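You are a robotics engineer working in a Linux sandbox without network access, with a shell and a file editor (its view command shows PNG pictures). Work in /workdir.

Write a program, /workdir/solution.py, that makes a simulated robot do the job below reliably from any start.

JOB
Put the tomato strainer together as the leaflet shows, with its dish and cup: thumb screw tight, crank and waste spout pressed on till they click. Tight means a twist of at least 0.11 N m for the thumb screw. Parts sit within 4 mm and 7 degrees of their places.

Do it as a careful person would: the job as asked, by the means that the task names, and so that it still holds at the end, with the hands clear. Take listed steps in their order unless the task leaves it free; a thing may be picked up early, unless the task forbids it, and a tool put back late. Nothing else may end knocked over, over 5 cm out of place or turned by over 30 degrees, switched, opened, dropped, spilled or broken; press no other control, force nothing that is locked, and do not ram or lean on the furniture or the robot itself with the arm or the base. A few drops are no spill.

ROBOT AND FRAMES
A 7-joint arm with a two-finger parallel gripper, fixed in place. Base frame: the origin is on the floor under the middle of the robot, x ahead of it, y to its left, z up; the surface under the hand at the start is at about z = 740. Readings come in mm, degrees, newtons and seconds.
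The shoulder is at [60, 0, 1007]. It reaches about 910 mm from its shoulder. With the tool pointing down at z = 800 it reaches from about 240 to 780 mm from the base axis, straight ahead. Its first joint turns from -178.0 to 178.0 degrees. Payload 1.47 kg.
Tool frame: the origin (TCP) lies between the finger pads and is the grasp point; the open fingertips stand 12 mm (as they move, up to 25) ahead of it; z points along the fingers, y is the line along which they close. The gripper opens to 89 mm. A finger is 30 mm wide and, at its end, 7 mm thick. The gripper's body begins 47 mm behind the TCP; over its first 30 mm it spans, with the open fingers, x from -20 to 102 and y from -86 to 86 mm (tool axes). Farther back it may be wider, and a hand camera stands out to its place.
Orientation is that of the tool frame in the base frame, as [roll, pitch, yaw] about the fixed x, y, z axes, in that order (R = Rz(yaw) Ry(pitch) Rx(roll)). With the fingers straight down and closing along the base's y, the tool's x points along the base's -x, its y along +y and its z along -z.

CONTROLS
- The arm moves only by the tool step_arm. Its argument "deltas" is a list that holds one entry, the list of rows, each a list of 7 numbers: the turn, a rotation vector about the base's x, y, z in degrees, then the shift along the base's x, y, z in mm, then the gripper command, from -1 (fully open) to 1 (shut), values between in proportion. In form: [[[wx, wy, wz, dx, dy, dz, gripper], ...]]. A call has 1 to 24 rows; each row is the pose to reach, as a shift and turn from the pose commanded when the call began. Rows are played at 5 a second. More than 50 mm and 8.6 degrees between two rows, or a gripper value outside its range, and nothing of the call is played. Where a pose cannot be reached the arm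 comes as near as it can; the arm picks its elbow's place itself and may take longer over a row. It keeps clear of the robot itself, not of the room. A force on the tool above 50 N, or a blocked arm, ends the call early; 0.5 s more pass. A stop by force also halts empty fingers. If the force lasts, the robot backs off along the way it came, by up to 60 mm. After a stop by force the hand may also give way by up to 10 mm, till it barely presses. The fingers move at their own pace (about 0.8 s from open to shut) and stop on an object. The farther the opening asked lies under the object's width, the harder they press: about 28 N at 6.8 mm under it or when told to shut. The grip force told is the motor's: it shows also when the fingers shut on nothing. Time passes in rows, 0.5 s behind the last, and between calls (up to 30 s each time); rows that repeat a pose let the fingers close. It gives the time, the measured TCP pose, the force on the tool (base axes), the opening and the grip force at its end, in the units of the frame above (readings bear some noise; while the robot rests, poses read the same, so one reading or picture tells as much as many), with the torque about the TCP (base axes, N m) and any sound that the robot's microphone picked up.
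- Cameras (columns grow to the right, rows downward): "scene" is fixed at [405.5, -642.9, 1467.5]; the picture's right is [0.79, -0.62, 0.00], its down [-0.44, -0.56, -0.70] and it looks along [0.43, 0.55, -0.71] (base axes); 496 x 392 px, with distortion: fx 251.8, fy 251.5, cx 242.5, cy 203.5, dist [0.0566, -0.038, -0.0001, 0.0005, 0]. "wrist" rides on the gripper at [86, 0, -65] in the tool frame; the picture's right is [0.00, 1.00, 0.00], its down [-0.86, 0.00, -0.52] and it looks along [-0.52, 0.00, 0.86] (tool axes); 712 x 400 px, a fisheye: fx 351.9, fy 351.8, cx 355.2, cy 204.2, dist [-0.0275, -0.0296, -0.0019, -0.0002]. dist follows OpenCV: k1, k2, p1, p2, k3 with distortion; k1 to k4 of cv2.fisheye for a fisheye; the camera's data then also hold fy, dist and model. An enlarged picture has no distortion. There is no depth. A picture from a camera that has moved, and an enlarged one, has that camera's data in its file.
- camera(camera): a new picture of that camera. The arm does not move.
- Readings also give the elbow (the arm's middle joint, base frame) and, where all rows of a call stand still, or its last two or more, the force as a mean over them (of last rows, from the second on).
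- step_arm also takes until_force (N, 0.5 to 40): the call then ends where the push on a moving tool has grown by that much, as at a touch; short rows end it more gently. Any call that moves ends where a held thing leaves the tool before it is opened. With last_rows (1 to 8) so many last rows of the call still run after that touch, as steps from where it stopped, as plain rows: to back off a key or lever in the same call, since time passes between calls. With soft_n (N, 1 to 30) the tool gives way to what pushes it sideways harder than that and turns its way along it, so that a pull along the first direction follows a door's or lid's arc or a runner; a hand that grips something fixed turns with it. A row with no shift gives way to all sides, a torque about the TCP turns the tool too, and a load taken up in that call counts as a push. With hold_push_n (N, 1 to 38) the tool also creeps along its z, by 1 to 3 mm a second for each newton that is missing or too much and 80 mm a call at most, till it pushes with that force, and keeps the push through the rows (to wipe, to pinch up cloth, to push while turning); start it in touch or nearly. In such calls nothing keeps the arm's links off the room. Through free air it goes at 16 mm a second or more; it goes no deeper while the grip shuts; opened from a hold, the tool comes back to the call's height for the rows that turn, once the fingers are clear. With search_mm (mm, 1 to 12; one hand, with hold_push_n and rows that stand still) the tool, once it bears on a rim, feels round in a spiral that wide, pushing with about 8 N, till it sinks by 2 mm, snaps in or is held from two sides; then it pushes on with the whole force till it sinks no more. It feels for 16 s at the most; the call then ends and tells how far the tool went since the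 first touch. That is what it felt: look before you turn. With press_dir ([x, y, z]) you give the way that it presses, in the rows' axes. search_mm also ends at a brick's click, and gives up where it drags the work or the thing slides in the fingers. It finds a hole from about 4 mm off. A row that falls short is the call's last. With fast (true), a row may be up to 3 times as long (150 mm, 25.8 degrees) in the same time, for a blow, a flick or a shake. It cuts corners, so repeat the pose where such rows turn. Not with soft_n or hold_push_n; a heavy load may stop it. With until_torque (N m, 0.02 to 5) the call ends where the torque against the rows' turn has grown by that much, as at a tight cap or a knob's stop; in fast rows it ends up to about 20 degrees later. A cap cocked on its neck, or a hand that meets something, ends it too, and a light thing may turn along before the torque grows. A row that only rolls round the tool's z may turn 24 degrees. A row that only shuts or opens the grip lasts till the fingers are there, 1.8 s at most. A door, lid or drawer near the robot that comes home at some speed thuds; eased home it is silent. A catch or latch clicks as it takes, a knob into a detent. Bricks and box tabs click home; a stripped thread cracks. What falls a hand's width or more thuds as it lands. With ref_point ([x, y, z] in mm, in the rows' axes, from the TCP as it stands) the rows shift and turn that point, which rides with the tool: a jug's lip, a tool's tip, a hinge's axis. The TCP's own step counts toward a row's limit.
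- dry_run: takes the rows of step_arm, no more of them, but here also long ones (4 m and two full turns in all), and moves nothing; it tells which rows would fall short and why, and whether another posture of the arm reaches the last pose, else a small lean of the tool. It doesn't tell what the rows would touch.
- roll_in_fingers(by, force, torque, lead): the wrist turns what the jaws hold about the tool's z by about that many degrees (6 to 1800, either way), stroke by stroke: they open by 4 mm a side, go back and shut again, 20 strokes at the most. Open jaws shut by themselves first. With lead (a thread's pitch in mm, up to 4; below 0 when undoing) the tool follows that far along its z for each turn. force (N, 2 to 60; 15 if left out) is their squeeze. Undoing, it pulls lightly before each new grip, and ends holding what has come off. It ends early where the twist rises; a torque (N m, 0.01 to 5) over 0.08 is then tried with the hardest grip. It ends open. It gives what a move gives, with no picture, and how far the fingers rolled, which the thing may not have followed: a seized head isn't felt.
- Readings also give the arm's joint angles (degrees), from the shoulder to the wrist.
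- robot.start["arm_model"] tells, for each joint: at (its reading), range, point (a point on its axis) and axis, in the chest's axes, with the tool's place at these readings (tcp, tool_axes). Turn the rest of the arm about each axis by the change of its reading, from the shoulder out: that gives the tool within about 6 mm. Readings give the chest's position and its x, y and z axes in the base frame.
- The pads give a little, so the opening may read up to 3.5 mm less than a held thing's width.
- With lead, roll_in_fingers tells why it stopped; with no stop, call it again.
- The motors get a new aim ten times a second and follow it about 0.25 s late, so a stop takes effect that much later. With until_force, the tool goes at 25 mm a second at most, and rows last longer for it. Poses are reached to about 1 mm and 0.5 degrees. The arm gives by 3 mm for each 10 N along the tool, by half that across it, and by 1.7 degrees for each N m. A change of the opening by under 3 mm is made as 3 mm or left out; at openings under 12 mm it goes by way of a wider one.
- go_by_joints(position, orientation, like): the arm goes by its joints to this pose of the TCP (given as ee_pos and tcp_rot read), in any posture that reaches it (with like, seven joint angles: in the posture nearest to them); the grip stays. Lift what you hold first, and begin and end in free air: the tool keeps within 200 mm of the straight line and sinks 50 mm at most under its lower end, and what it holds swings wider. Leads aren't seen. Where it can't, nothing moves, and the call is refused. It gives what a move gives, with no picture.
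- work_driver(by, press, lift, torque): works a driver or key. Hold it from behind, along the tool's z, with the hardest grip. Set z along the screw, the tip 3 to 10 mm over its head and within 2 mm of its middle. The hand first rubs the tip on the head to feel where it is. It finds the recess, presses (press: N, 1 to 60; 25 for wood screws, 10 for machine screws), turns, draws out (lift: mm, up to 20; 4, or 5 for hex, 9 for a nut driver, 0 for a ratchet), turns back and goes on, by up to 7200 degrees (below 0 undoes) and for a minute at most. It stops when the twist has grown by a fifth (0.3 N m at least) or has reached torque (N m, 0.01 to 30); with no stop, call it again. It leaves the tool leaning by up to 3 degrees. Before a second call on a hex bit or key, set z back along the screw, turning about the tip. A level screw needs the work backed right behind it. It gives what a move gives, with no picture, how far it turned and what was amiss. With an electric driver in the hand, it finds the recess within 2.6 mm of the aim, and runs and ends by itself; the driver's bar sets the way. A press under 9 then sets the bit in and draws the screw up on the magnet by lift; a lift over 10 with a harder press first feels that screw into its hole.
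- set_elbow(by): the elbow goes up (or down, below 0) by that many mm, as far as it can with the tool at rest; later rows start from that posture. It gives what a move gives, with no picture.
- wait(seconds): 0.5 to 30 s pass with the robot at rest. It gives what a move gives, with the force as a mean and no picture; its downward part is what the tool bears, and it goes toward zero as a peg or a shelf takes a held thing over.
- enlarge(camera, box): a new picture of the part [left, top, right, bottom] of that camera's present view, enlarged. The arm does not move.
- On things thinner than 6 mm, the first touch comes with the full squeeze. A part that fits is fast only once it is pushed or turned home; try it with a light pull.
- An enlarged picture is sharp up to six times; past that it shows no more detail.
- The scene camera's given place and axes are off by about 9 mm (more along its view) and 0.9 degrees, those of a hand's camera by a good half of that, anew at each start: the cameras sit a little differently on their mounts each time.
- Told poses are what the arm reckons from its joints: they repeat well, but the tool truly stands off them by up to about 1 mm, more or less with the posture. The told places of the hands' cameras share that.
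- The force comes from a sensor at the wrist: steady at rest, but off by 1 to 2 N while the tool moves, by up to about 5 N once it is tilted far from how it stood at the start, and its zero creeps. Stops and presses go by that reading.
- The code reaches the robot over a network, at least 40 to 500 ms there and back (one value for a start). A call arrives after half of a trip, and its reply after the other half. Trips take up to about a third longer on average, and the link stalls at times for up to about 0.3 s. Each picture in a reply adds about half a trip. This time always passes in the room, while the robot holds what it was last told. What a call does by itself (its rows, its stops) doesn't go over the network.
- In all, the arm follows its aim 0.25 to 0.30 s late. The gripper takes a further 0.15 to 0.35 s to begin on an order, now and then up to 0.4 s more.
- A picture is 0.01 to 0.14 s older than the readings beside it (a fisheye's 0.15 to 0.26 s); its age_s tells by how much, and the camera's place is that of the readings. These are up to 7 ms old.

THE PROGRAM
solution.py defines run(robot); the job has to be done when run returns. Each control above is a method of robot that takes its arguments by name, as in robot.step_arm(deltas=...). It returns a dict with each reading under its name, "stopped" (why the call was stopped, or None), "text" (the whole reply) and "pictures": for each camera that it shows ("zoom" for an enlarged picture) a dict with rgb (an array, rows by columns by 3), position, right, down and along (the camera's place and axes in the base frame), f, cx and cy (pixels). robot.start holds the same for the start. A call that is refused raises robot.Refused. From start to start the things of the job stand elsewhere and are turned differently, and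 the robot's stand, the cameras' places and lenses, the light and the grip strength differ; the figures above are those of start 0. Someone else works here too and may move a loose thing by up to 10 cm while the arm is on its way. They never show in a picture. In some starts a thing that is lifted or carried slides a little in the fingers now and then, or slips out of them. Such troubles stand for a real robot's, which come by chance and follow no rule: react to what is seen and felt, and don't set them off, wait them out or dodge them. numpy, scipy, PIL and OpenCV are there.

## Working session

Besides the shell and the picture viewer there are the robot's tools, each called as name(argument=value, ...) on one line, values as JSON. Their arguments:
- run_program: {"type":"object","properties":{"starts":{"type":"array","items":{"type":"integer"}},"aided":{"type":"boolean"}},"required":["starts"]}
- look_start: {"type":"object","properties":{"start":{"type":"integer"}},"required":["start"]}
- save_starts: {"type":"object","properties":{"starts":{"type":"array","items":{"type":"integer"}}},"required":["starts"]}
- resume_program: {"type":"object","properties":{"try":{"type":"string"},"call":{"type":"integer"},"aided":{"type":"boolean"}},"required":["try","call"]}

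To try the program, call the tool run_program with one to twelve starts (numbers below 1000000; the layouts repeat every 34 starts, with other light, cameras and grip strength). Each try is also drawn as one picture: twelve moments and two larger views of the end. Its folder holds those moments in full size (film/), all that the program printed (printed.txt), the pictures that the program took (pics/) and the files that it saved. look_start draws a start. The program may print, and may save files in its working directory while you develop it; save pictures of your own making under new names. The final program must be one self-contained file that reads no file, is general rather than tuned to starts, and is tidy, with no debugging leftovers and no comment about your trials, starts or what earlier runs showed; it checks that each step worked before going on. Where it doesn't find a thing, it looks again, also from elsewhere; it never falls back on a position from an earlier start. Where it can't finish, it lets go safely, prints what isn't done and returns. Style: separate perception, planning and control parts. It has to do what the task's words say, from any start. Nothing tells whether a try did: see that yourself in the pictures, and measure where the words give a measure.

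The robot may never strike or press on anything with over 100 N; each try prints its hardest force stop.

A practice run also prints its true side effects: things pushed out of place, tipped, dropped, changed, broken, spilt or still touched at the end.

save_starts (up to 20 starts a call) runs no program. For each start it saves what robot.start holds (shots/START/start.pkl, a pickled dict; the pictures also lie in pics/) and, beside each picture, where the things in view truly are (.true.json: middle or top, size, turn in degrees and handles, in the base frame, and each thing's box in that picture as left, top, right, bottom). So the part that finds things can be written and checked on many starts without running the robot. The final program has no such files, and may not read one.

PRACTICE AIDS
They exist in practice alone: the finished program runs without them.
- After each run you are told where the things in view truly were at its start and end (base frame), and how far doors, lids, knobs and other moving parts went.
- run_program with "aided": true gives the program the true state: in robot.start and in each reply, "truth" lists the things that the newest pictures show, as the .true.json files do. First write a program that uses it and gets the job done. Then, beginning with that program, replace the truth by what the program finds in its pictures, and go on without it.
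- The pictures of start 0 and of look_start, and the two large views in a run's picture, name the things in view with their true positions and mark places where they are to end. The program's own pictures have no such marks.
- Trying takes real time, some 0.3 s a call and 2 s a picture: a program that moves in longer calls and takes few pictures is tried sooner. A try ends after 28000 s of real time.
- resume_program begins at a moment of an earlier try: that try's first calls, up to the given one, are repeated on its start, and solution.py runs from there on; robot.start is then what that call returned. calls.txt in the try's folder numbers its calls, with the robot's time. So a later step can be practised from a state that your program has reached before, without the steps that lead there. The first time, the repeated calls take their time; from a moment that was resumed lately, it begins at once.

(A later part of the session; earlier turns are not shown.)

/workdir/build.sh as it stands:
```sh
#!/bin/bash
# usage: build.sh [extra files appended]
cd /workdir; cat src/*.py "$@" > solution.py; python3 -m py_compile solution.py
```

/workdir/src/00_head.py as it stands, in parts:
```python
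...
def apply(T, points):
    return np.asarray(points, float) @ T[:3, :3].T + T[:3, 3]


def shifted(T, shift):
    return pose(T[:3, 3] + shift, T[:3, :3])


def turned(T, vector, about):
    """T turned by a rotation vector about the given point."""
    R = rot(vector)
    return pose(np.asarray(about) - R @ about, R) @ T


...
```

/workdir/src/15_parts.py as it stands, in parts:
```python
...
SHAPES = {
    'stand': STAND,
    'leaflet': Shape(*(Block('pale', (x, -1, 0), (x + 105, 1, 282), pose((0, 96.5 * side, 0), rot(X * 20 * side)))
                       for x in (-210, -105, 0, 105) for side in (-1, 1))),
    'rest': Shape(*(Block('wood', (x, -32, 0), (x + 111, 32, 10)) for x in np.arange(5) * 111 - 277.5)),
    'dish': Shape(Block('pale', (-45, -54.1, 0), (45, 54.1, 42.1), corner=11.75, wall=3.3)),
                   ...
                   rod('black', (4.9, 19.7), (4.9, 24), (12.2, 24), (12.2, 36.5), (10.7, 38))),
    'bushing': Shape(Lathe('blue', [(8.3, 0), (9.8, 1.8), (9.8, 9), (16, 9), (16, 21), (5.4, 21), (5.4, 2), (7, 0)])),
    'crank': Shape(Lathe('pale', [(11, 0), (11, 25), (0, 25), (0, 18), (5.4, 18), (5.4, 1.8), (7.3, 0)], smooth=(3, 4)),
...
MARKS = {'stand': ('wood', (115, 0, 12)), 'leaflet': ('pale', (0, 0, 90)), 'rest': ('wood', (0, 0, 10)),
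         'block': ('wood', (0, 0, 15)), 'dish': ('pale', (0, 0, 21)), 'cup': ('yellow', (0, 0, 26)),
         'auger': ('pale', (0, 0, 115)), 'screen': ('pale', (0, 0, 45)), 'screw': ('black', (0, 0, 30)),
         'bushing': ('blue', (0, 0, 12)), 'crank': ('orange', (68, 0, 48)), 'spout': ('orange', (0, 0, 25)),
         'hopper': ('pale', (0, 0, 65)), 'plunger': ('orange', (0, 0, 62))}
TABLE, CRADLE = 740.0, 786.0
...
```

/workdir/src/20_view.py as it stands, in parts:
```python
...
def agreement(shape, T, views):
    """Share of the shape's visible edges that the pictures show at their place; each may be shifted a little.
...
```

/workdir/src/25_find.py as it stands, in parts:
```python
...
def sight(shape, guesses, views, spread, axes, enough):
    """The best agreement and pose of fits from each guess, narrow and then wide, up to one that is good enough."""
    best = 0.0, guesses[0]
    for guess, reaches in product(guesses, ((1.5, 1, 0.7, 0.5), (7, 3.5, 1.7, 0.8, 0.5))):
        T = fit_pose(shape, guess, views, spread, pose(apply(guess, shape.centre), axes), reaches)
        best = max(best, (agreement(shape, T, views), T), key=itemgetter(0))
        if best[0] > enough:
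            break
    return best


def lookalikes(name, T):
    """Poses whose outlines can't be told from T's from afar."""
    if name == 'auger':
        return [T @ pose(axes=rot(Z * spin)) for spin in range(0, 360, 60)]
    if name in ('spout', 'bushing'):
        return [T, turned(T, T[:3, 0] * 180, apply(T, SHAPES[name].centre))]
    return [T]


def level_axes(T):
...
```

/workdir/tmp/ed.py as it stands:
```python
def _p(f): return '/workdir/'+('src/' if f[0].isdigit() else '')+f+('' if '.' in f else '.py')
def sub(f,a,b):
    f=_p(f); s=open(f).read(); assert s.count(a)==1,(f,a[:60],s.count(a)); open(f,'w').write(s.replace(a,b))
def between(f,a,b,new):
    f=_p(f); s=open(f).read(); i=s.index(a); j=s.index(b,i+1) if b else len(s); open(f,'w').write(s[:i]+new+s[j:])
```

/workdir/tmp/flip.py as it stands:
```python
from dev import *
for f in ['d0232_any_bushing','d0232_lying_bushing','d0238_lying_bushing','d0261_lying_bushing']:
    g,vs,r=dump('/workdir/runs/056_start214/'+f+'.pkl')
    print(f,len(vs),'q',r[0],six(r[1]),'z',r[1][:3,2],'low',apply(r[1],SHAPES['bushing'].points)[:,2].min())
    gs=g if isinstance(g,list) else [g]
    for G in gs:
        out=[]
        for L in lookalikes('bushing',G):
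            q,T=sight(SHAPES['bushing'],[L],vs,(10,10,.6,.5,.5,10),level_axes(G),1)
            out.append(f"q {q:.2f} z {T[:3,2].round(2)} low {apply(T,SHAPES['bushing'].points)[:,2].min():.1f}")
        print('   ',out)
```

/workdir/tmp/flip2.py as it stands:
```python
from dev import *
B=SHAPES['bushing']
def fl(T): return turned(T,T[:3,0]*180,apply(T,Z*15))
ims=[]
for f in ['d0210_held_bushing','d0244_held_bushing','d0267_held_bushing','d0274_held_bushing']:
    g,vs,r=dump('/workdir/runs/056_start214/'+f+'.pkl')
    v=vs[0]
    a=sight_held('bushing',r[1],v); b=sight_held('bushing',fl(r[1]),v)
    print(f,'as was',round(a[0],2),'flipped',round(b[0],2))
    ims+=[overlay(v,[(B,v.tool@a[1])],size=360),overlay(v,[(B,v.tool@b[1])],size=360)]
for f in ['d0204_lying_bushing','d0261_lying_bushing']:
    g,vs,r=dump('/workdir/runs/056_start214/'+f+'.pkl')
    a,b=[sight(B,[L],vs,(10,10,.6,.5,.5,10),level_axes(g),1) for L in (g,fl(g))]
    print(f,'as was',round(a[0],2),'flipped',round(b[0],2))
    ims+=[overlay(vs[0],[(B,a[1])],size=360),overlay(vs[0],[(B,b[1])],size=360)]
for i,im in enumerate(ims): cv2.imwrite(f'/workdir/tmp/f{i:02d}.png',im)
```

View /workdir/tmp/m.png

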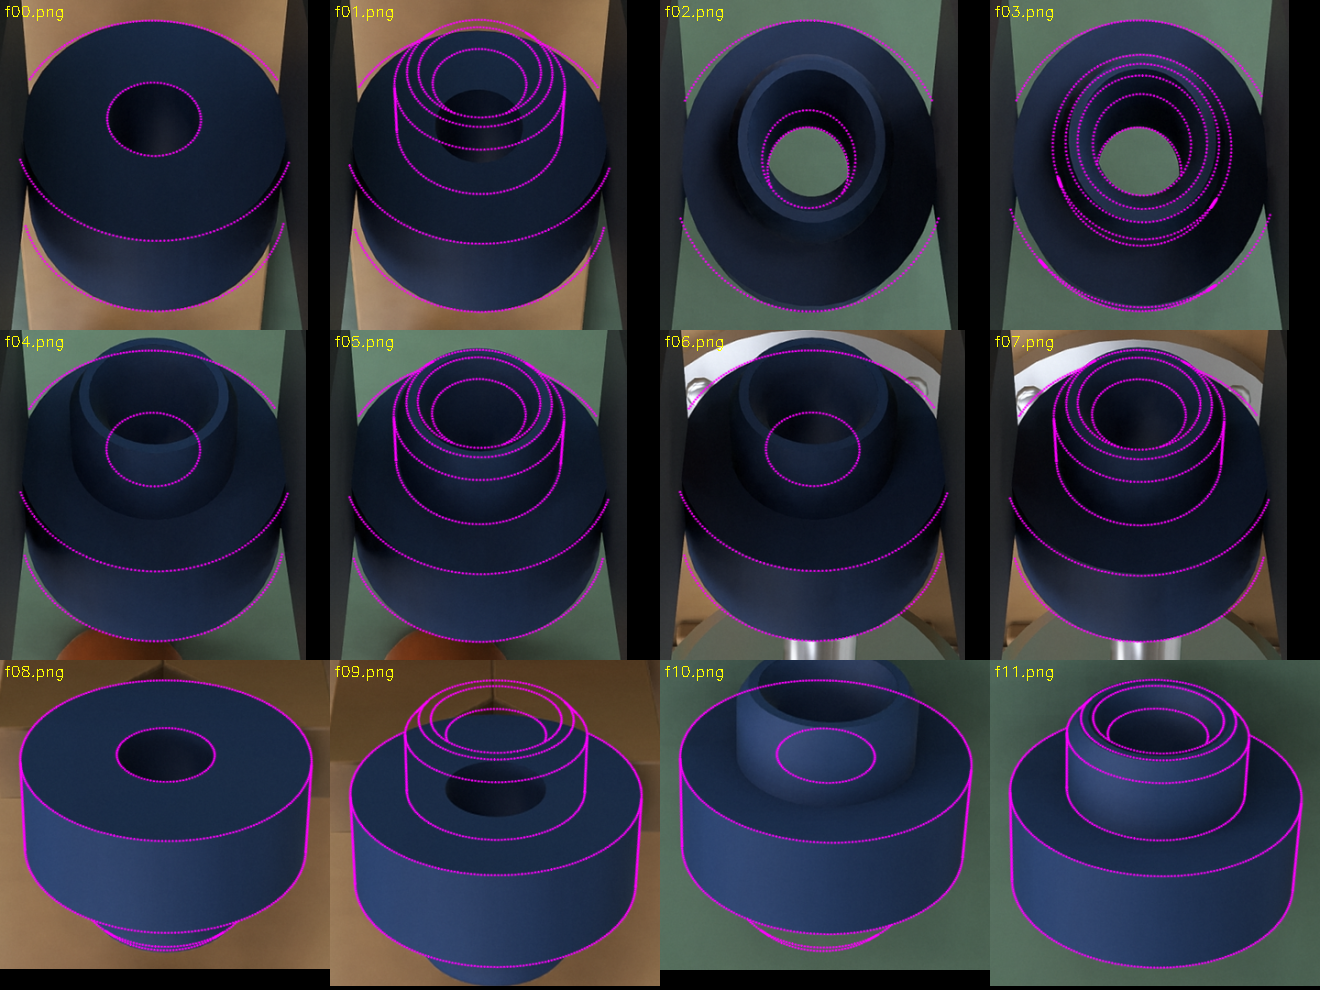

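```bash
cd /workdir/tmp && cat > e1.py <<'EOF'
from ed import *
sub('15_parts',"""(16, 21), (5.4, 21), (5.4, 2), (7, 0)])),""","""(16, 21), (5.4, 21), (5.4, 2), (7, 0)],
                           smooth=(1, 2, 6))),""")
sub('25_find',"""        best = max(best, (agreement(shape, T, views), T), key=itemgetter(0))
""","""        sunk = max(TABLE - 2.5 - apply(T, shape.points)[:, 2].min(), 0)
        best = max(best, (agreement(shape, T, views) - 0.08 * sunk, T), key=itemgetter(0))
""")
sub('25_find',"""    if name in ('spout', 'bushing'):
        return [T, turned(T, T[:3, 0] * 180, apply(T, SHAPES[name].centre))]
""","""    if name in ('spout', 'bushing'):
        flipped = turned(T, T[:3, 0] * 180, apply(T, MARKS[name][1]))
        lowest = [apply(P, SHAPES[name].points)[:, 2].min() for P in (T, flipped)]
        return [T, shifted(flipped, Z * (lowest[0] - lowest[1]))]
""")
EOF
python3 e1.py; grep -n "'bushing': ('blue'" ../src/15_parts.py; python3 flip.py; python3 flip2.py
```

```text
62:         'bushing': ('blue', (0, 0, 12)), 'crank': ('orange', (68, 0, 48)), 'spout': ('orange', (0, 0, 25)),
d0232_any_bushing 3 q 0.8575316095063872 [516.68 348.45 732.78   0.09   0.34  -9.4 ] z [ 0.01 -0.    1.  ] low 732.7347395894916
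    ['q 0.75 z [-0. -0. -1.] low 740.3', 'q 0.55 z [ 0. -0.  1.] low 733.1']
    ['q 0.13 z [ 0.86  0.51 -0.  ] low 769.3', 'q 0.19 z [-0.86 -0.52  0.  ] low 769.5']
    ['q 0.23 z [-0.7   0.71 -0.  ] low 739.7', 'q 0.21 z [ 0.7  -0.71 -0.  ] low 740.9']
    ['q 0.74 z [-0. -0. -1.] low 740.3', 'q 0.54 z [ 0. -0.  1.] low 732.7']
    ['q 0.56 z [ 0.01 -0.    1.  ] low 732.9', 'q 0.75 z [-0. -0. -1.] low 740.3']
    ['q 0.42 z [0. 0. 1.] low 731.3', 'q 0.73 z [-0.   -0.01 -1.  ] low 739.0']
    ['q 0.74 z [-0. -0. -1.] low 740.3', 'q 0.54 z [ 0. -0.  1.] low 732.7']
    ['q 0.42 z [ 0.   -0.01  1.  ] low 731.3', 'q 0.72 z [-0.    0.01 -1.  ] low 739.2']
    ['q 0.74 z [-0. -0. -1.] low 740.3', 'q 0.53 z [ 0. -0.  1.] low 733.2']
    ['q 0.00 z [-0.69 -0.33 -0.65] low 729.7', 'q 0.00 z [0.69 0.33 0.65] low 729.7']
    ['q 0.00 z [ 0.25 -0.7  -0.67] low 729.1', 'q 0.00 z [-0.25  0.7   0.67] low 729.1']
d0232_lying_bushing 3 q 0.3703308247508016 [513.01 358.97 756.39  68.28 121.25 -40.6 ] z [ 0.24 -0.7  -0.68] low 730.4623343105319
    ['q 0.00 z [ 0.25 -0.7  -0.67] low 729.1', 'q 0.00 z [-0.25  0.7   0.67] low 729.1']
d0238_lying_bushing 1 q 0.8012344578611129 [516.35 348.38 732.75  -0.14   0.27  -5.71] z [0. 0. 1.] low 732.7102702201046
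    ['q 0.56 z [0. 0. 1.] low 732.7', 'q 0.08 z [-0.01  0.   -1.  ] low 732.7']
d0261_lying_bushing 1 q 0.6161397336895942 [529.95 388.33 755.62 -61.76 109.8  126.05] z [-0.47  0.88  0.  ] low 739.694596035609
    ['q 0.65 z [-0.47  0.88  0.  ] low 739.7', 'q 0.87 z [ 0.47 -0.88 -0.  ] low 739.8']
d0210_held_bushing as was 0.89 flipped 0.59
d0244_held_bushing as was 0.86 flipped 0.82
d0267_held_bushing as was 0.72 flipped 0.78
d0274_held_bushing as was 0.71 flipped 0.71
d0204_lying_bushing as was 0.9 flipped 0.53
d0261_lying_bushing as was 0.65 flipped 0.87
```

```bash
cd /workdir/tmp && cat > e1.py <<'EOF'
from ed import *
sub('25_find',"""    if name in ('spout', 'bushing'):
        flipped = turned(T, T[:3, 0] * 180, apply(T, MARKS[name][1]))
""","""    if name in ('spout', 'bushing'):  # end over end, about the middle of its widest stretch
        flipped = turned(T, T[:3, 0] * 180, apply(T, Z * (25 if name == 'spout' else 15)))
""")
EOF
python3 e1.py; python3 flip.py | tail -4; sed -n 186,204p ../runs/056_start214/log.txt | cut -c1-260; grep -c REFUSED ../runs/056_start214/log.txt; grep REFUSED ../runs/056_start214/log.txt | cut -c1-230 | head -20; cat ../src/33_route.py ../src/30_paths.py
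```

```text
d0238_lying_bushing 1 q 0.8012344578611129 [516.35 348.38 732.75  -0.14   0.27  -5.71] z [0. 0. 1.] low 732.7102702201046
    ['q 0.56 z [0. 0. 1.] low 732.7', 'q 0.08 z [-0.01  0.   -1.  ] low 732.7']
d0261_lying_bushing 1 q 0.6161397336895942 [529.95 388.33 755.62 -61.76 109.8  126.05] z [-0.47  0.88  0.  ] low 739.694596035609
    ['q 0.65 z [-0.47  0.88  0.  ] low 739.7', 'q 0.87 z [ 0.47 -0.88 -0.  ] low 739.8']
[353 841s]    carry line [596. 235.] h97 > [596. 295.] h162 > [550. 475.] h70 > [550. 475.] h40
[358 858s]    step_arm stopped in row 11: force  [] F [0.  0.2 0.2] gap 6.9
[360 861s] STEP keep screen cpu 152
[364 868s]    TRUTH moved crank [596.0, 236.0, 823.0] -> [551.0, 476.0, 751.0] -150.0 90
[364 868s]    seated screen q=0.88 offsets [2.  0.2 4. ] in stand [ 52.   -0.3 106. ] err [-0.1  0.1  0.5] (true [570.0, 13.0, 842.0] 13.0/93)
[364 868s] STEP keep bushing cpu 152
[366 869s]    seated bushing q=0.35 offsets [1.  0.9 0.1] in stand [-32.    0.6 104.1] err [ 0.7 -8.5 -0.5] (true [570.0, 171.0, 845.0] -179.0/91)
[368 879s]    NO ROUTE line 45 [458. 148. 925.] lean 65>-0 face -0 -> [473. 160. 872.] lean 65>-0 face -0 [28. 28.]
[368 879s] REFUSED go_by_joints it found no way there; nothing moved [ 396.  167. 1130.] [ -5. -66.  48. 156. 139.   1. -84.] from [458. 148. 925.] [ -35. -101.  100.  161.  128.   36.  -28.]
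[369 900s] REFUSED step_arm row 1 steps farther than a row can; nothing moved [] [] from [459. 148. 925.] [ -35. -101.  100.  161.  128.   36.  -28.]
[369 900s]    NO ROUTE line 60 [459. 148. 925.] lean 65>-0 face 0 -> [473. 160. 872.] lean 65>-0 face -0 [28. 28.]
[372 913s]    seated bushing q=0.89 offsets [0.5 0.5 1. ] in stand [-31.5  -0.5 104.6] err [-0.3 -9.1  0.2] (true [570.0, 171.0, 845.0] -179.0/91)
[372 913s]   grasp crank cost 10  #44 [559. 463. 769.] lean 0>165 face 30
[374 916s] REFUSED go_by_joints it found no way there; nothing moved [ 311.  473. 1049.] [-20. -61.  70. 134.  94.  43. -23.] from [472. 159. 937.] [-40. -95.  95. 157. 126.  32. -34.]
[375 939s]    SHORT [ 412.  159. 1002.] lean 65>0 face -0 got [472. 159. 937.] lean 65>0 face -0 [-40. -95.  95. 157. 127.  32. -34.] clock: 939.2 ee_pos: [472.5, 159.2, 937.0] tcp_rot: [-179.9, -65.0, -0.1] ft_force: [-0.3, 0.6, -0.6] wrist_torque: [-0.02, -0
[375 939s]    NO ROUTE line 45 [472. 159. 937.] lean 65>0 face -0 -> [559. 463. 829.] lean 0>165 face 30 [28. 28.]
[375 939s] REFUSED go_by_joints it found no way there; nothing moved [ 313.  472. 1050.] [-20. -61.  70. 134.  94.  43. -23.] from [472. 159. 937.] [-40. -95.  95. 157. 127.  32. -34.]
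[376 955s] REFUSED step_arm row 1 steps farther than a row can; nothing moved [] [] from [462. 199. 949.] [ -36. -104.   92.  157.  122.   42.  -25.]
[376 955s]    NO ROUTE line 60 [462. 199. 949.] lean 64>5 face 3 -> [559. 463. 829.] lean 0>165 face 30 [28. 28.]
7
[368 879s] REFUSED go_by_joints it found no way there; nothing moved [ 396.  167. 1130.] [ -5. -66.  48. 156. 139.   1. -84.] from [458. 148. 925.] [ -35. -101.  100.  161.  128.   36.  -28.]
[369 900s] REFUSED step_arm row 1 steps farther than a row can; nothing moved [] [] from [459. 148. 925.] [ -35. -101.  100.  161.  128.   36.  -28.]
[374 916s] REFUSED go_by_joints it found no way there; nothing moved [ 311.  473. 1049.] [-20. -61.  70. 134.  94.  43. -23.] from [472. 159. 937.] [-40. -95.  95. 157. 126.  32. -34.]
[375 939s] REFUSED go_by_joints it found no way there; nothing moved [ 313.  472. 1050.] [-20. -61.  70. 134.  94.  43. -23.] from [472. 159. 937.] [-40. -95.  95. 157. 127.  32. -34.]
[376 955s] REFUSED step_arm row 1 steps farther than a row can; nothing moved [] [] from [462. 199. 949.] [ -36. -104.   92.  157.  122.   42.  -25.]
[376 955s] REFUSED go_by_joints it found no way there; nothing moved [ 237.  520. 1065.] [-16. -65.  68. 130.  92.  52. -15.] from [462. 199. 949.] [ -36. -104.   92.  157.  122.   42.  -25.]
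[377 966s] REFUSED step_arm row 1 steps farther than a row can; nothing moved [] [] from [462. 199. 949.] [ -36. -104.   92.  157.  122.   42.  -25.]
class Router:
    """Finds a clear way of the hand to a goal: the cheapest chain of legs between stations strewn round both ends.

    A leg is (the poses to go through, the joint angles at the last, whether the joints lead).  It is
    a line, a curve such as evenly turning joints would draw, or a swing of the joints themselves.
    """
    STOP_COST, HEADROOM = 150.0, 150.0

    def __init__(self, room, start, joints, goal, opening, chance):
        self.room, self.opening, self.joints = room, opening, joints
        self.stations = [start, goal, *self.strewn(start, goal, chance)]
        self.spots = np.array([coordinates(T) for T in self.stations])
        gaps = np.array([room.clearance(start, opening, joints), room.clearance(goal, opening)])
        self.least = np.minimum(gaps - 1, 0.7 * gaps)
        self.posture = lru_cache(None)(self.posture)

    def height(self, tool):
        return self.room.hand_points(tool, self.opening)[:, 2].min() - TABLE

    def strewn(self, start, goal, chance):
        """Poses over both ends, along the way that the joints would take, and at random in between."""
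        steps = [0 * Z] + [60 * bearing(turn) for turn in range(0, 360, 90)]
        for end, lift, step in product((start, goal), (30, 65, 110, 160, 230), steps):
            yield shifted(end, Z * lift + step)
        for joints, lift in product(np.linspace(self.joints, best_posture(goal), 6)[1:-1], (0, 70, 150)):
            yield shifted(tool_pose(joints), Z * lift)
        a, b = coordinates(start), coordinates(goal)
        for count in range(130):
            position = a[:3] + chance.uniform(-0.1, 1.1) * (b - a)[:3] + chance.normal(0, 100, 3)
            turn = a[3:] + np.clip(chance.uniform(-0.3, 1.3), 0, 1) * (b - a)[3:]
            lean = turn[:2] + chance.normal(0, 22, 2) * (count % 4 == 0)
            T = pose(position, rot((*lean, 0)) @ tool_axes(turn[2]))
            height = Room.MARGIN + 3 + 300 * chance.uniform() ** (2 if self.room.load else 1)
            yield shifted(T, Z * (height - self.height(T)))

    def hazard(self, tool):
        """The empty hand does well to pass over all loose parts; a load, to stay low and well over the table."""
        if not self.room.load:
            return 1 + 3 * np.clip((self.HEADROOM - self.height(tool)) / 60, 0, 1)
        name, held = self.room.load
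        points = apply(tool @ held, SHAPES[name].points)
        fall = max(points[:, 2].min() - TABLE, 0)
        return 1 + fall / 100 + 6 * fall / max(self.room.from_table_edge(points.mean(0)) + 10, 5)

    def is_clear(self, tool, joints):
        """Whether a pose keeps the margin, which narrows to the ends."""
        far = np.linalg.norm((self.spots[:2] - coordinates(tool)) * AS_LENGTH, axis=1)
        margin = min(Room.MARGIN, *(self.least + 0.12 * np.maximum(far - 25, 0)))
        return joints is not None and tool[2, 2] < 0.5 and self.room.clearance(tool, self.opening, joints) >= margin

    def posture(self, station):
        joints = best_posture(self.stations[station])
        return joints if self.is_clear(self.stations[station], joints) else None

    def tracked(self, joints, poses):
        """The leg through the poses, as a list; None if it isn't clear or the arm can't follow it."""
        steps = []
        for T in path_through([tool_pose(joints), *poses], 20, 6):
            joints = followed(joints, T)
            if joints is None:
                return None
            steps.append((T, joints))
        return [(poses, joints, False)] if all(self.is_clear(*step) for step in coarse_first(steps)) else None

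    def line(self, joints, station):
        return self.tracked(joints, [self.stations[station]])

    def curve(self, joints, station):
        poses = [tool_pose(angles) for angles in evenly(joints, self.posture(station))[1:-1:2]]
        return self.tracked(joints, poses + [self.stations[station]])

    def swing(self, joints, station):
        """Legs that are each as direct as the robot wants them; None if the way isn't clear."""
        steps = [(tool_pose(angles), angles) for angles in evenly(joints, self.posture(station))]
        ends = [steps[i] for i in breaks_in(np.array([T[:3, 3] for T, _ in steps]))]
        if any(is_cramped(angles) for _, angles in ends):  # the robot might pick another posture, and so another way
            return self.curve(joints, station)
        if not all(self.is_clear(*step) for step in coarse_first(steps[1:-1])):
            return None
        return [([T], angles, True) for T, angles in ends]

    def way(self, manner, strain):
        """A list of legs in that manner, or None.  strain: how much more awkward than need be the arm may arrive."""
        hazards = np.array([self.hazard(T) for T in self.stations])
        lengths = np.linalg.norm((self.spots[:, None] - self.spots) * AS_LENGTH, axis=2)
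        costs = lengths * (hazards[:, None] + hazards) / 2 + self.STOP_COST
        limit = awkwardness(best_posture(self.stations[1])) + strain

        @lru_cache(None)
        def legs(chain):
            """The legs along a chain of stations; its first link that fails is struck off."""
            before = legs(chain[:-1]) if len(chain) > 2 else []
            if before is None:
                return None
            a, b = chain[-2:]
            is_step = min(a, b) < 2 and is_near(self.stations[a], self.stations[b], 240, 30)
            more = (Router.line if is_step else manner)(self, before[-1][1] if before else self.joints, b)
            if more is None or (b == 1 and awkwardness(more[-1][1]) > limit):
                costs[a, b] = np.inf
                return None
            return before + more

        for _ in range(700):
            chain = cheapest_chain(costs)
            blocked = [station for station in chain[1:] if self.posture(station) is None]
            costs[:, blocked] = np.inf
            if not chain or (not blocked and legs(chain)):
                return legs(chain) if chain else None
        return None


# =============================================================================
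# Planning: paths
# =============================================================================

def lean_and_facing(T):
    """A tool pose's swing away from straight down, and its facing, counted so that the last joint can follow."""
    lean = shortest_turn(-Z, T[:3, 2])
    outward = heading(T[:3, 3] - WRIST_TO_TCP[2] * T[:3, 2] - SHOULDER)
    return lean, outward + wrapped(heading(rot(-lean) @ T[:3, 0]) - outward)


AS_LENGTH = np.array([1, 1, 1, 4, 4, 4])


def coordinates(T):
    """A tool pose's position, lean and facing."""
    lean, facing = lean_and_facing(T)
    return np.r_[T[:3, 3], lean[:2], facing]


def path_through(poses, stride, turn=7.5):
    """Poses along straight lines through the given ones, at most a stride and a turn apart."""
    path = []
    for a, b in zip(poses, poses[1:]):
        (lean_a, facing_a), (lean_b, facing_b) = lean_and_facing(a), lean_and_facing(b)
        if abs(wrapped(facing_b - facing_a)) < 20:
            facing_b = facing_a + wrapped(facing_b - facing_a)
        sweep = np.hypot(norm(lean_b - lean_a), facing_b - facing_a) * 1.1
        count = int(max(norm(b[:3, 3] - a[:3, 3]) / stride, sweep / turn)) + 1
        for t in np.arange(1, count + 1) / count:
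            path.append(pose(a[:3, 3] + t * (b[:3, 3] - a[:3, 3]),
                             rot(lean_a + t * (lean_b - lean_a)) @ tool_axes(facing_a + t * (facing_b - facing_a))))
    return path


def evenly(start, end):
    """Joint angles from the one set to the other, in steps that move the tool little."""
    return np.linspace(start, end, int(np.abs((end - start) * (3, 3, 2, 2, 1, 1, 0.7)).max() / 7) + 3)


def breaks_in(points):
    """Where to cut a bent way, so that no piece strays far from a straight line or sags under its ends."""
    aside = np.linalg.norm(points[:, None] - np.linspace(points[0], points[-1], 20), axis=2).min(1).max()
    if aside < 120 and points[:, 2].min() > points[[0, -1], 2].min() - 25:
        return [len(points) - 1]
    half = len(points) // 2
    return breaks_in(points[:half + 1]) + [half + i for i in breaks_in(points[half:])]


def coarse_first(steps):
    return steps[4::8] + steps[::8] + steps[2::4] + steps[1::2]


def cheapest_chain(costs):
    """The stations from the first to the second by the cheapest links; empty if they aren't linked."""
    before, chain = dijkstra(costs, indices=0, return_predecessors=True)[1], [1]
    while chain[0] > 0:
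        chain.insert(0, int(before[chain[0]]))
    return tuple(chain) if chain[0] == 0 else ()
```

```bash
cd /workdir && cat src/35_plan.py src/17_arm.py
```

```text
# =============================================================================
# Planning: where to look from, how to take a part and how to put it down
# =============================================================================

HOVER = 60.0


def cheapest(candidates, surcharge, least=0.0):
    """The best of some (cost, item) pairs, given a surcharge that is slow to reckon and seldom under least."""
    best = np.inf, None
    for cost, item in sorted(candidates, key=itemgetter(0)):
        if cost + least >= best[0]:
            break
        best = min(best, (cost + surcharge(item), item), key=itemgetter(0))
    return best


def spun(T, direction, count):
    """T turned about its own z in equal steps, from where that direction of it points most nearly down."""
    down = -T[2, :3]
    first = heading(down) - heading(direction) if count > 2 and min(norm(down[:2]), norm(direction[:2])) > 0.2 else 0
    return [T @ pose(axes=rot(Z * (first + step * 360 / count))) for step in range(count)]


def bother(tool, near=None):
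    """A first guess at how unhandy a tool pose is; with near, also how far it is from that pose."""
    lean, facing = lean_and_facing(tool)
    cost = 0.15 * norm(lean) + 0.06 * abs(wrapped(facing - heading(tool[:3, 3]))) + (np.inf if norm(lean) > 95 else 0)
    if near is not None:
        cost += 0.6 * turn_between(tool, near) + 0.2 * norm((tool - near)[:2, 3])
    return cost


def comes_from_above(tool):
    return tool[2, 2] < -0.3 and abs(tool[2, 1]) < 0.6


def over_table(tool, opening):
    """How much more room than it needs the hand has over the table."""
    return apply(tool, hand_skin(round(opening)))[:, 2].min() - TABLE - 0.8


def ways_to_lay(name, grip, opening):
    """Costs and poses in which the hand, at that pose in a part's frame, can leave it on or just over the table."""
    ways = []
    for rank, tilt in enumerate(TILTS[name]):
        spins = spun(resting(name, tilt), grip[:3, 2], 16 if SHAPES[name].round and tilt % 180 else 1)
        for T in spins[:2] + spins[15:]:
            lift = max(0.2 - over_table(T @ grip, opening), 0)
            if comes_from_above(T @ grip) and lift < 10:
                cost = 110 * rank + 0.3 * angle_between((T @ grip)[:3, 2], -Z) + 12 * lift
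                ways.append((cost, shifted(T, Z * lift)))
    T = on_table(name, pose(axes=tool_axes(0)) @ inverse(grip))
    return ways or [(400, shifted(T, Z * max(0.2 - over_table(T @ grip, opening), 0)))]


def above(out):
    """From where a part is lined up with its seat to where it arrives: a level way in is begun from above."""
    return Z * 45 * (1 - abs(out[2]))


class Planner:
    """Chooses tool poses that the arm reaches at ease and that keep the hand clear."""
    REGRIP, TOO_HIDDEN = 150.0, 0.6

    def __init__(self, room):
        self.room = room
        self.seat_costs = {}
        self.failed_grasps = []
        self.layings = Counter()
        self.kept_free = []  # points that the hand has to get at, from the robot's side

    def trouble(self, tools, opening, ignore=(), least=1.0, bend=38.0):
        """What it costs to be at all these tool poses; infinite if one is out of reach or not clear.

        least: the gap that the hand has to keep; bend: how far the elbow has to stay bent.
        """
        strain, gap = 0.0, np.inf
        for tool in tools:
            joints = best_posture(tool) if over_table(tool, opening) > 0 else None
            if joints is None or joints[3] < bend:
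                return np.inf
            strain = max(strain, awkwardness(joints)[0] + 60 * is_cramped(joints))
            gap = min(gap, self.room.clearance(tool, opening, joints, ('table', *ignore), loaded=False))
            if gap < least:
                return np.inf
        return 0.6 * strain + 2 * max(7 - gap, 0)

    def vantage(self, mount, target, distance, facing=None, lean=31.0, name=None):
        """A tool pose whose camera looks at the target from about that far, facing and lean; or None.

        name: a part that is to be in plain view.
        """
        facing = heading(target) if facing is None else facing
        wanted = tool_axes(facing, lean)
        others = [tool_axes(facing + turn, tip, towards)
                  for turn in (0, 25, -25, 50, -50, 90, -90, 135, -135)
                  for tip in (0, 15, 30, 45, 60, 75) for towards in (None, heading(target))]
        candidates = []
        for R, more in product([wanted] + others, (0, 50, 110)):
            ray = R @ mount[:3, :3] @ rot(X * 8)[:, 2]
            tool = pose(target - (distance + more) * ray - R @ mount[:3, 3], R)
            candidates.append((0.5 * turn_between(R, wanted) + 0.25 * more, tool))
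        return cheapest(candidates, lambda tool: 0.3 * self.trouble([tool], FULL_OPENING, least=Room.MARGIN + 5)
                        + (200 * self.room.hidden_share(name, tool) if name else 0))[1]

    def seating(self, name, held, home, opening, near=None, **limits):
        """The cost and the tool pose that put a part, held so, at its home."""
        seat, grip = SEATS[name], inverse(held)
        out = self.room.places['stand'][:3, :3] @ seat.out
        tools = [T @ grip for T in spun(home, grip[:3, 2], 2 if name == 'dish' else 24)
                 if name != 'crank' or T[2, 0] < 0.6]  # a crank that points steeply up would stay up
        shifts = (0 * Z, Z * HOVER, out * seat.lead / 2, out * seat.lead + above(out))
        return cheapest([(bother(tool, near), tool) for tool in tools], lambda tool: self.trouble(
            [shifted(tool, shift) for shift in shifts], opening, (name,), **limits))

    def foreseen_seating(self, name, grip, home):
        """What it costs to seat a part with this grip, with some room for a part that sits a little askew."""
        return (np.inf if grip.makeshift else
                self.seating(name, inverse(grip.tool), home, grip.release, least=2, bend=44)[0])

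    def onward(self, name, grip, home):
        if grip not in self.seat_costs:
            self.seat_costs[grip] = self.foreseen_seating(name, grip, home)
        return self.seat_costs[grip]

    def seating_grip(self, name, home):
        """Some grip with which a part can be seated; or None."""
        return next((grip for grip in GRIPS[name] if self.foreseen_seating(name, grip, home) < np.inf), None)

    def straightening(self, home):
        """The tool pose with the open fingers on either side of the hanging crank's handle; or None."""
        out = heading(home[:3, 2])
        tools = [pose(apply(home, (68, 0, 58)), rot(bearing(out) * -roll) @ tool_axes(out + turn, tip, out))
                 @ pose(Z * (6 - fingertip(24)))
                 for turn, tip, roll in product((0, 180), (-30, -15, 0, 15), (0, 10, 20))]
        return cheapest([(bother(tool), tool) for tool in tools], lambda tool: self.trouble(
            [tool, shifted(tool, Z * 45), shifted(tool, Z * 90)], 60, ('crank',), 5))[1]

    def pressing(self, point, out):
        """The tool pose with the shut fingers hanging before a point that faces out; or None."""
        tools = [pose(point + out * 27, tool_axes(heading(out) + turn, tip, heading(point)))
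                 @ pose(Z * (7 - fingertip(0))) for turn, tip in product((0, 90, -90), (0, 20))]
        return cheapest([(bother(tool), tool) for tool in tools], lambda tool: self.trouble(
            [tool, shifted(tool, Z * HOVER), shifted(tool, -out * 27)], 0, ('crank', 'auger'), 4))[1]

    def grasp(self, name, place, home, near=None, regrip=True, least=1.0):
        """The cost and the (grip, tool pose) to take a part for its home, or else to lay it out anew."""
        is_cradled = self.room.is_over('rest', apply(place, SHAPES[name].centre), 5)
        ignore = ('rest',) if is_cradled else ()

        def surcharge(item):
            grip, tool = item
            if self.seat_costs.get(grip) == np.inf and not regrip:
                return np.inf
            way_down = [grip.drawn_back(tool, far) for far in (0, HOVER, 15, 35)]
            cost = self.trouble(way_down, grip.opening, ignore, least, bend=36)
            if cost == np.inf:
                return cost
            cost += 40 * sum(is_near(tool, failed, 15, 18) for failed in self.failed_grasps)
            cost += 40 * (self.room.hidden_share(name, way_down[1]) > self.TOO_HIDDEN)
            if self.onward(name, grip, home) < np.inf:
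                return cost + self.seat_costs[grip]
            ways = ways_to_lay(name, grip.tool, grip.opening) if regrip else []
            return cost + self.REGRIP * (1 + self.layings[name]) + min((way[0] for way in ways), default=np.inf)

        candidates = [(grip, T @ grip.tool) for grip in GRIPS[name]
                      for T in spun(place, grip.approach, {'dish': 2, 'crank': 1}.get(name, 24))]
        with self.room.supposing({name: place}):
            return cheapest([(grip.cost + bother(tool, near) + 90 * abs(tool[2, 1]), (grip, tool))
                             for grip, tool in candidates
                             if comes_from_above(tool) and not (is_cradled and abs(tool[2, 1]) > 0.3)], surcharge)

    def hindrance(self, plan, point, loose):
        """The nearest of the loose parts round a point that have to go before plan finds something; or None."""
        def is_free_without(others):
            with self.room.supposing(dict.fromkeys(others)):
                return plan() is not None

        distances = {other: norm(self.room.centre(other) - point) for other in loose}
        others = sorted((other for other in loose if distances[other] < 300), key=distances.get)
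        if not others or not is_free_without(others):
            return None
        for other in others[::-1]:
            if len(others) > 1 and is_free_without(set(others) - {other}):
                others.remove(other)
        return others[0]

    def room_at(self, name, points, enough):
        """How much room a part at these points leaves to other things, to the work and to the table's edge."""
        room = self.room
        lanes = [np.linalg.norm((points - point * share)[:, :2], axis=1).min() - 110
                 for point in self.kept_free for share in (0.7, 0.85, 1)]
        return min(room.gap(points, ('table', name), enough), room.from_work_space(points) + 10,
                   min(room.from_table_edge(point) for point in points) - 50, *lanes)

    def free_spots(self, name, radius, near):
        """Costs and points of the table with room for a part's radius and for the hand; a few, well apart."""
        spots, picked = [], []
        for x, y in product(range(0, 900, 25), range(-800, 900, 25)):
            spot, far, wanted = np.array([x, y, TABLE + 8]), np.hypot(x, y), radius + 60
            if 380 < far < 830 and self.room.from_table_edge(spot) > 0:
                free = self.room_at(name, np.array([spot, spot + Z * 60]), wanted)
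                if free > radius + 18:
                    spots.append((0.04 * abs(far - 560) + 0.15 * max(far - 720, 0) + 0.1 * norm(spot - near)
                                  + 0.7 * (wanted - free), spot))
        for cost, spot in sorted(spots, key=itemgetter(0)):
            if len(picked) < 8 and all(norm(spot - other) > 90 for _, other in picked):
                picked.append((cost, spot))
        return picked

    def laying(self, name, held, near, home, opening):
        """The tool pose that lays a part, held so, on the table where it is handy; or None."""
        grip, shape, candidates = inverse(held), SHAPES[name], []
        self.layings[name] += 1
        ways = ways_to_lay(name, grip, opening)
        radius = np.linalg.norm((shape.points - shape.centre) @ min(ways, key=itemgetter(0))[1][:2, :3].T, axis=1).max()
        spots = self.free_spots(name, min(radius, 60), near)
        for (unhandy, way), (cost, spot), yaw in product(ways, spots, range(0, 360, 30)):
            centre = apply(way, shape.centre)
            T = shifted(turned(way, Z * yaw, centre), (spot - centre) * (1, 1, 0))
            candidates.append((cost + unhandy + 3 * bother(T @ grip), T))
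        easiest = min(2 * self.REGRIP, *(other.cost + self.onward(name, other, home) for other in GRIPS[name]))

        def surcharge(T):
            if self.room_at(name, apply(T, part_skin(name)), 15) < 15:
                return np.inf
            cost = self.trouble([shifted(T @ grip, Z * lift) for lift in (0, HOVER)], opening, (name,))
            return cost if cost == np.inf else cost + min(self.grasp(name, T, home, regrip=False)[0], 2 * self.REGRIP)

        T = cheapest(candidates, surcharge, least=easiest + 40)[1]
        return None if T is None else T @ grip


# =============================================================================
# Models: the arm and its hand
# =============================================================================

SHOULDER = np.array([60.0, 0.0, 1007.0])
UPPER_ARM = np.array([52.5, 0.0, 293.0])
FOREARM = np.array([-77.5, 0.0, 342.5])
WRIST_TO_TCP = np.array([-76.0, 0.0, 247.0])
JOINT_RANGE = np.array([[-175, 175], [-116, 118], [-175, 175], [-3, 181], [-175, 175], [-95, 178], [-175, 175]])
FULL_OPENING = 88.8
EYE = np.array([86.0, 0.0, -65.0])  # roughly where the camera is in the tool frame


def about(axis, radians):
    """A stack of rotations about one axis."""
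    return Rotation.from_rotvec(np.multiply.outer(np.atleast_1d(radians), axis)).as_matrix()


def elbow_and_wrist(joints):
    q = np.radians(np.atleast_2d(joints)).T
    upper = about(Z, q[0]) @ about(Y, q[1]) @ about(Z, q[2])
    elbow = SHOULDER + upper @ UPPER_ARM
    return elbow, elbow + upper @ about(Y, q[3]) @ FOREARM


def arm_chain(joints):
    """The tool's pose, and each joint's axis with a point on it."""
    T, axes, points = pose(SHOULDER), [], []
    links = (0 * Z, 0 * Z, UPPER_ARM, FOREARM, 0 * Z, WRIST_TO_TCP, 0 * Z)
    for axis, angle, link in zip((Z, Y, Z, Y, Z, Y, Z), joints, links):
        axes.append(T[:3, :3] @ axis)
        points.append(T[:3, 3])
        T = T @ pose(axes=rot(axis * angle)) @ pose(link)
    return T * (-1, -1, 1, 1), np.array(axes), np.array(points)


def tool_pose(joints):
    return arm_chain(joints)[0]


def followed(joints, tool):
    """The joint angles with which the arm goes on from those to a near tool pose; None where it can't."""
    for _ in range(8):
        T, axes, points = arm_chain(joints)
        if is_near(T, tool, 1, 0.7):
            return joints
        J = np.hstack([np.radians(np.cross(axes, T[:3, 3] - points)), 3 * axes]).T
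        error = np.r_[(tool - T)[:3, 3], 3 * rotvec(tool[:3, :3] @ T[:3, :3].T)]
        joints = np.clip(joints + J.T @ np.linalg.solve(J @ J.T + 0.02 * np.eye(6), error), *JOINT_RANGE.T)
    return None


def postures(tool, margin=4.0):
    """All joint angles that reach a tool pose, one for each step of the last joint."""
    q7 = np.radians(np.arange(-172.0, 173.0, 4.0))
    hand = tool[:3, :3] @ about(Z, -q7 - np.pi)
    span = tool[:3, 3] - hand @ WRIST_TO_TCP - SHOULDER
    a, b = norm(UPPER_ARM), norm(FOREARM)
    cosine = ((span ** 2).sum(1) - a * a - b * b) / (2 * a * b)
    q4 = np.arccos(np.clip(cosine, -1, 1)) + np.arctan2(*UPPER_ARM[::2]) - np.arctan2(*FOREARM[::2])
    in_forearm = about(Y, -q4) @ UPPER_ARM + FOREARM
    in_hand = np.einsum('nji,nj->ni', hand, span)
    ratio = in_forearm[:, 2] / np.hypot(in_hand[:, 0], in_hand[:, 2])
    solvable = (np.abs(cosine) < 0.985) & (np.abs(ratio) < 1)
    found = []
    for side in (1, -1):
        q6 = side * np.arccos(np.clip(ratio, -1, 1)) - np.arctan2(in_hand[:, 0], in_hand[:, 2])
        between = np.einsum('nij,nj->ni', about(Y, q6), in_hand)
        q5 = np.arctan2(in_forearm[:, 1], in_forearm[:, 0]) - np.arctan2(between[:, 1], between[:, 0])
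        upper = hand @ about(Y, -q6) @ about(Z, -q5) @ about(Y, -q4)
        for lean in (1, -1):
            q1 = np.arctan2(lean * upper[:, 1, 2], lean * upper[:, 0, 2])
            q2 = lean * np.arccos(np.clip(upper[:, 2, 2], -1, 1))
            q3 = np.arctan2(lean * upper[:, 2, 1], -lean * upper[:, 2, 0])
            found.append(np.column_stack([q1, q2, q3, q4, q5, q6, q7])[solvable])
    q = np.degrees(np.vstack(found))
    q[:, [0, 2, 4]] = wrapped(q[:, [0, 2, 4]])
    q[:, 5] = wrapped(q[:, 5] - 40) + 40
    return q[np.all((q > JOINT_RANGE[:, 0] + margin) & (q < JOINT_RANGE[:, 1] - margin), axis=1)]


def awkwardness(joints):
    """Small for a posture with the elbow up, the wrist bent but not flipped, and the joints away from their ends."""
    joints = np.atleast_2d(joints)
    elbow, wrist = elbow_and_wrist(joints)
    side = unit(np.cross(Z, wrist - SHOULDER))
    up = unit(np.cross(wrist - SHOULDER, side))
    swivel = np.degrees(np.arctan2(((elbow - SHOULDER) * side).sum(1), ((elbow - SHOULDER) * up).sum(1)))
    room = np.minimum(joints - JOINT_RANGE[:, 0], JOINT_RANGE[:, 1] - joints)
    return (np.abs(swivel) + np.maximum(25 - room, 0).sum(1) + np.maximum(60 - joints[:, 3], 0)
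            + 0.3 * np.abs(joints[:, 2]) + 0.15 * np.abs(joints[:, 4]) + 0.5 * np.maximum(25 - np.abs(joints[:, 5]), 0))


def is_cramped(joints):
    """Whether a joint is near the end of its range."""
    margin = np.array([15, 15, 15, 13, 20, 40, 15])
    return bool(np.any((joints < JOINT_RANGE[:, 0] + margin) | (joints > JOINT_RANGE[:, 1] - margin)))


def best_posture(tool):
    """The handiest joint angles for a tool pose, or None where it is out of reach."""
    found = postures(tool)
    if len(found) == 0:
        return None
    cost = awkwardness(found)
    return found[cost.argmin()] if cost.min() < 90 else None


def fingertip(opening):
    """How far the fingertips stand ahead of the TCP."""
    return float(np.sqrt(53.0 ** 2 - (opening / 2 - 10.5) ** 2)) - 28.5


def hand_shape(opening):
    tip, gap = fingertip(opening), opening / 2
    solids = [Block('pale', (-27, -54, -80), (27, 54, -47), corner=15)]
    for side in (pose(), pose(axes=rot(Z * 180))):
        solids += [Block('black', (-15.6, gap - 0.2, tip - 41), (15.6, gap + 6.3, tip), side),
                   Block('black', (-8, gap + 6, tip - 41), (8, gap + 13, tip - 9), side),
                   Block('black', (-14, gap, tip - 56), (14, gap + 20, tip - 38), side),
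                   Block('black', (-14, gap, tip - 62), (14, gap + 32, tip - 51), side),
                   Block('black', (-13, gap, tip - 90), (13, 54 + 0.72 * gap, tip - 59), side)]
    return Shape(*solids)


BACK_OF_HAND = Shape(Block('pale', (-38, -54, -165), (38, 54, -80), corner=25),
                     Block('pale', (-58, -15, -125), (-35, 15, -82)),
                     Block('black', (36, -12, -135), (100, 12, -95)),
                     Block('black', (75, -20, -106), (116, 20, -62)),
                     rod('pale', (45, -290), (45, -165))).skin(16)


@lru_cache(None)
def hand_skin(opening):
    hand = hand_shape(opening)
    return np.vstack([hand.points, hand.skin(8), BACK_OF_HAND])


def tool_axes(facing, lean=0.0, towards=None):
    """Fingers down with the camera's side facing that heading, then swung up towards a heading."""
    towards = facing if towards is None else towards
    return rot(bearing(towards - 90) * lean) @ axes_from(-Z, bearing(facing))
```

```bash
cd /workdir/tmp && cat > e1.py <<'EOF'
from ed import *
sub('17_arm',"margin = np.array([15, 15, 15, 13, 20, 40, 15])","margin = np.array([15, 15, 15, 28, 20, 40, 15])")
EOF
python3 e1.py; cd ..; cat > tmp/cfg.py <<'EOF'
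RESUME='056_start214/s0199_bushing.state'
STOP_AFTER='crank'
EOF
sed -n 197,215p runs/056_start214/calls.txt | cut -c1-120; ./build.sh tmp/cfg.py tmp/devlog.py; awk 'length>120' src/*.py
```

```text
197 514.3 s go_by_joints
198 515.3 s wait
199 515.4 s enlarge
200 518.7 s step_arm
201 521.4 s go_by_joints
202 522.8 s step_arm
203 523.8 s wait
204 523.9 s enlarge
205 525.4 s step_arm
206 528.6 s step_arm
207 530.2 s step_arm
208 531.6 s step_arm
209 532.7 s wait
210 532.7 s enlarge
211 535.5 s step_arm
212 537.1 s step_arm
213 538.1 s wait
214 540.2 s wait
215 542.4 s step_arm
```

resume_program(try="056_start214", call=199, aided=true)

```text
start 214: the program ran to its end; ended at 976 s after 226 calls; force stops 0; side effects: none; picture: runs/057_start214/film.png
truly, at the start (base frame, mm): pulp dish middle [485.0, -432.0, 761.0], turned 163.0 degrees; skins cup middle [507.0, -213.0, 766.0], turned 166.0 degrees; strainer auger middle [360.0, 25.0, 787.0], turned -88.0 degrees; strainer screen middle [367.0, -188.0, 786.0], turned -88.0 degrees; shaft bushing middle [354.0, 183.0, 786.0], turned -88.0 degrees; strainer hopper middle [694.0, 387.0, 784.0], turned -4.0 degrees; strainer plunger middle [569.0, 303.0, 804.0], turned 5.0 degrees; thumb screw middle [498.0, 562.0, 752.0], turned 89.0 degrees; strainer crank middle [393.0, 298.0, 751.0], turned -159.0 degrees; waste spout middle [371.0, -313.0, 786.0], turned -115.0 degrees; peg block middle [400.0, 422.0, 752.0], turned -90.0 degrees
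truly, at the end (base frame, mm): pulp dish middle [570.0, -6.0, 775.0], turned 90.0 degrees; skins cup middle [571.0, -92.0, 780.0], turned 84.0 degrees; strainer screen middle [570.0, 13.0, 844.0], turned 0.0 degrees; shaft bushing middle [570.0, 162.0, 844.0], turned -4.0 degrees; strainer hopper middle [694.0, 387.0, 784.0], turned -4.0 degrees; strainer plunger middle [569.0, 303.0, 804.0], turned 5.0 degrees; thumb screw middle [570.0, 57.0, 888.0], turned -75.0 degrees; strainer crank middle [570.0, 209.0, 810.0], turned 177.0 degrees; waste spout middle [370.0, -313.0, 786.0], turned -173.0 degrees; peg block middle [400.0, 422.0, 752.0], turned -90.0 degrees; drying rest middle [362.0, -71.0, 763.0], turned -88.0 degrees
Trouble with the bushing: the bushing slipped out of the fin
```

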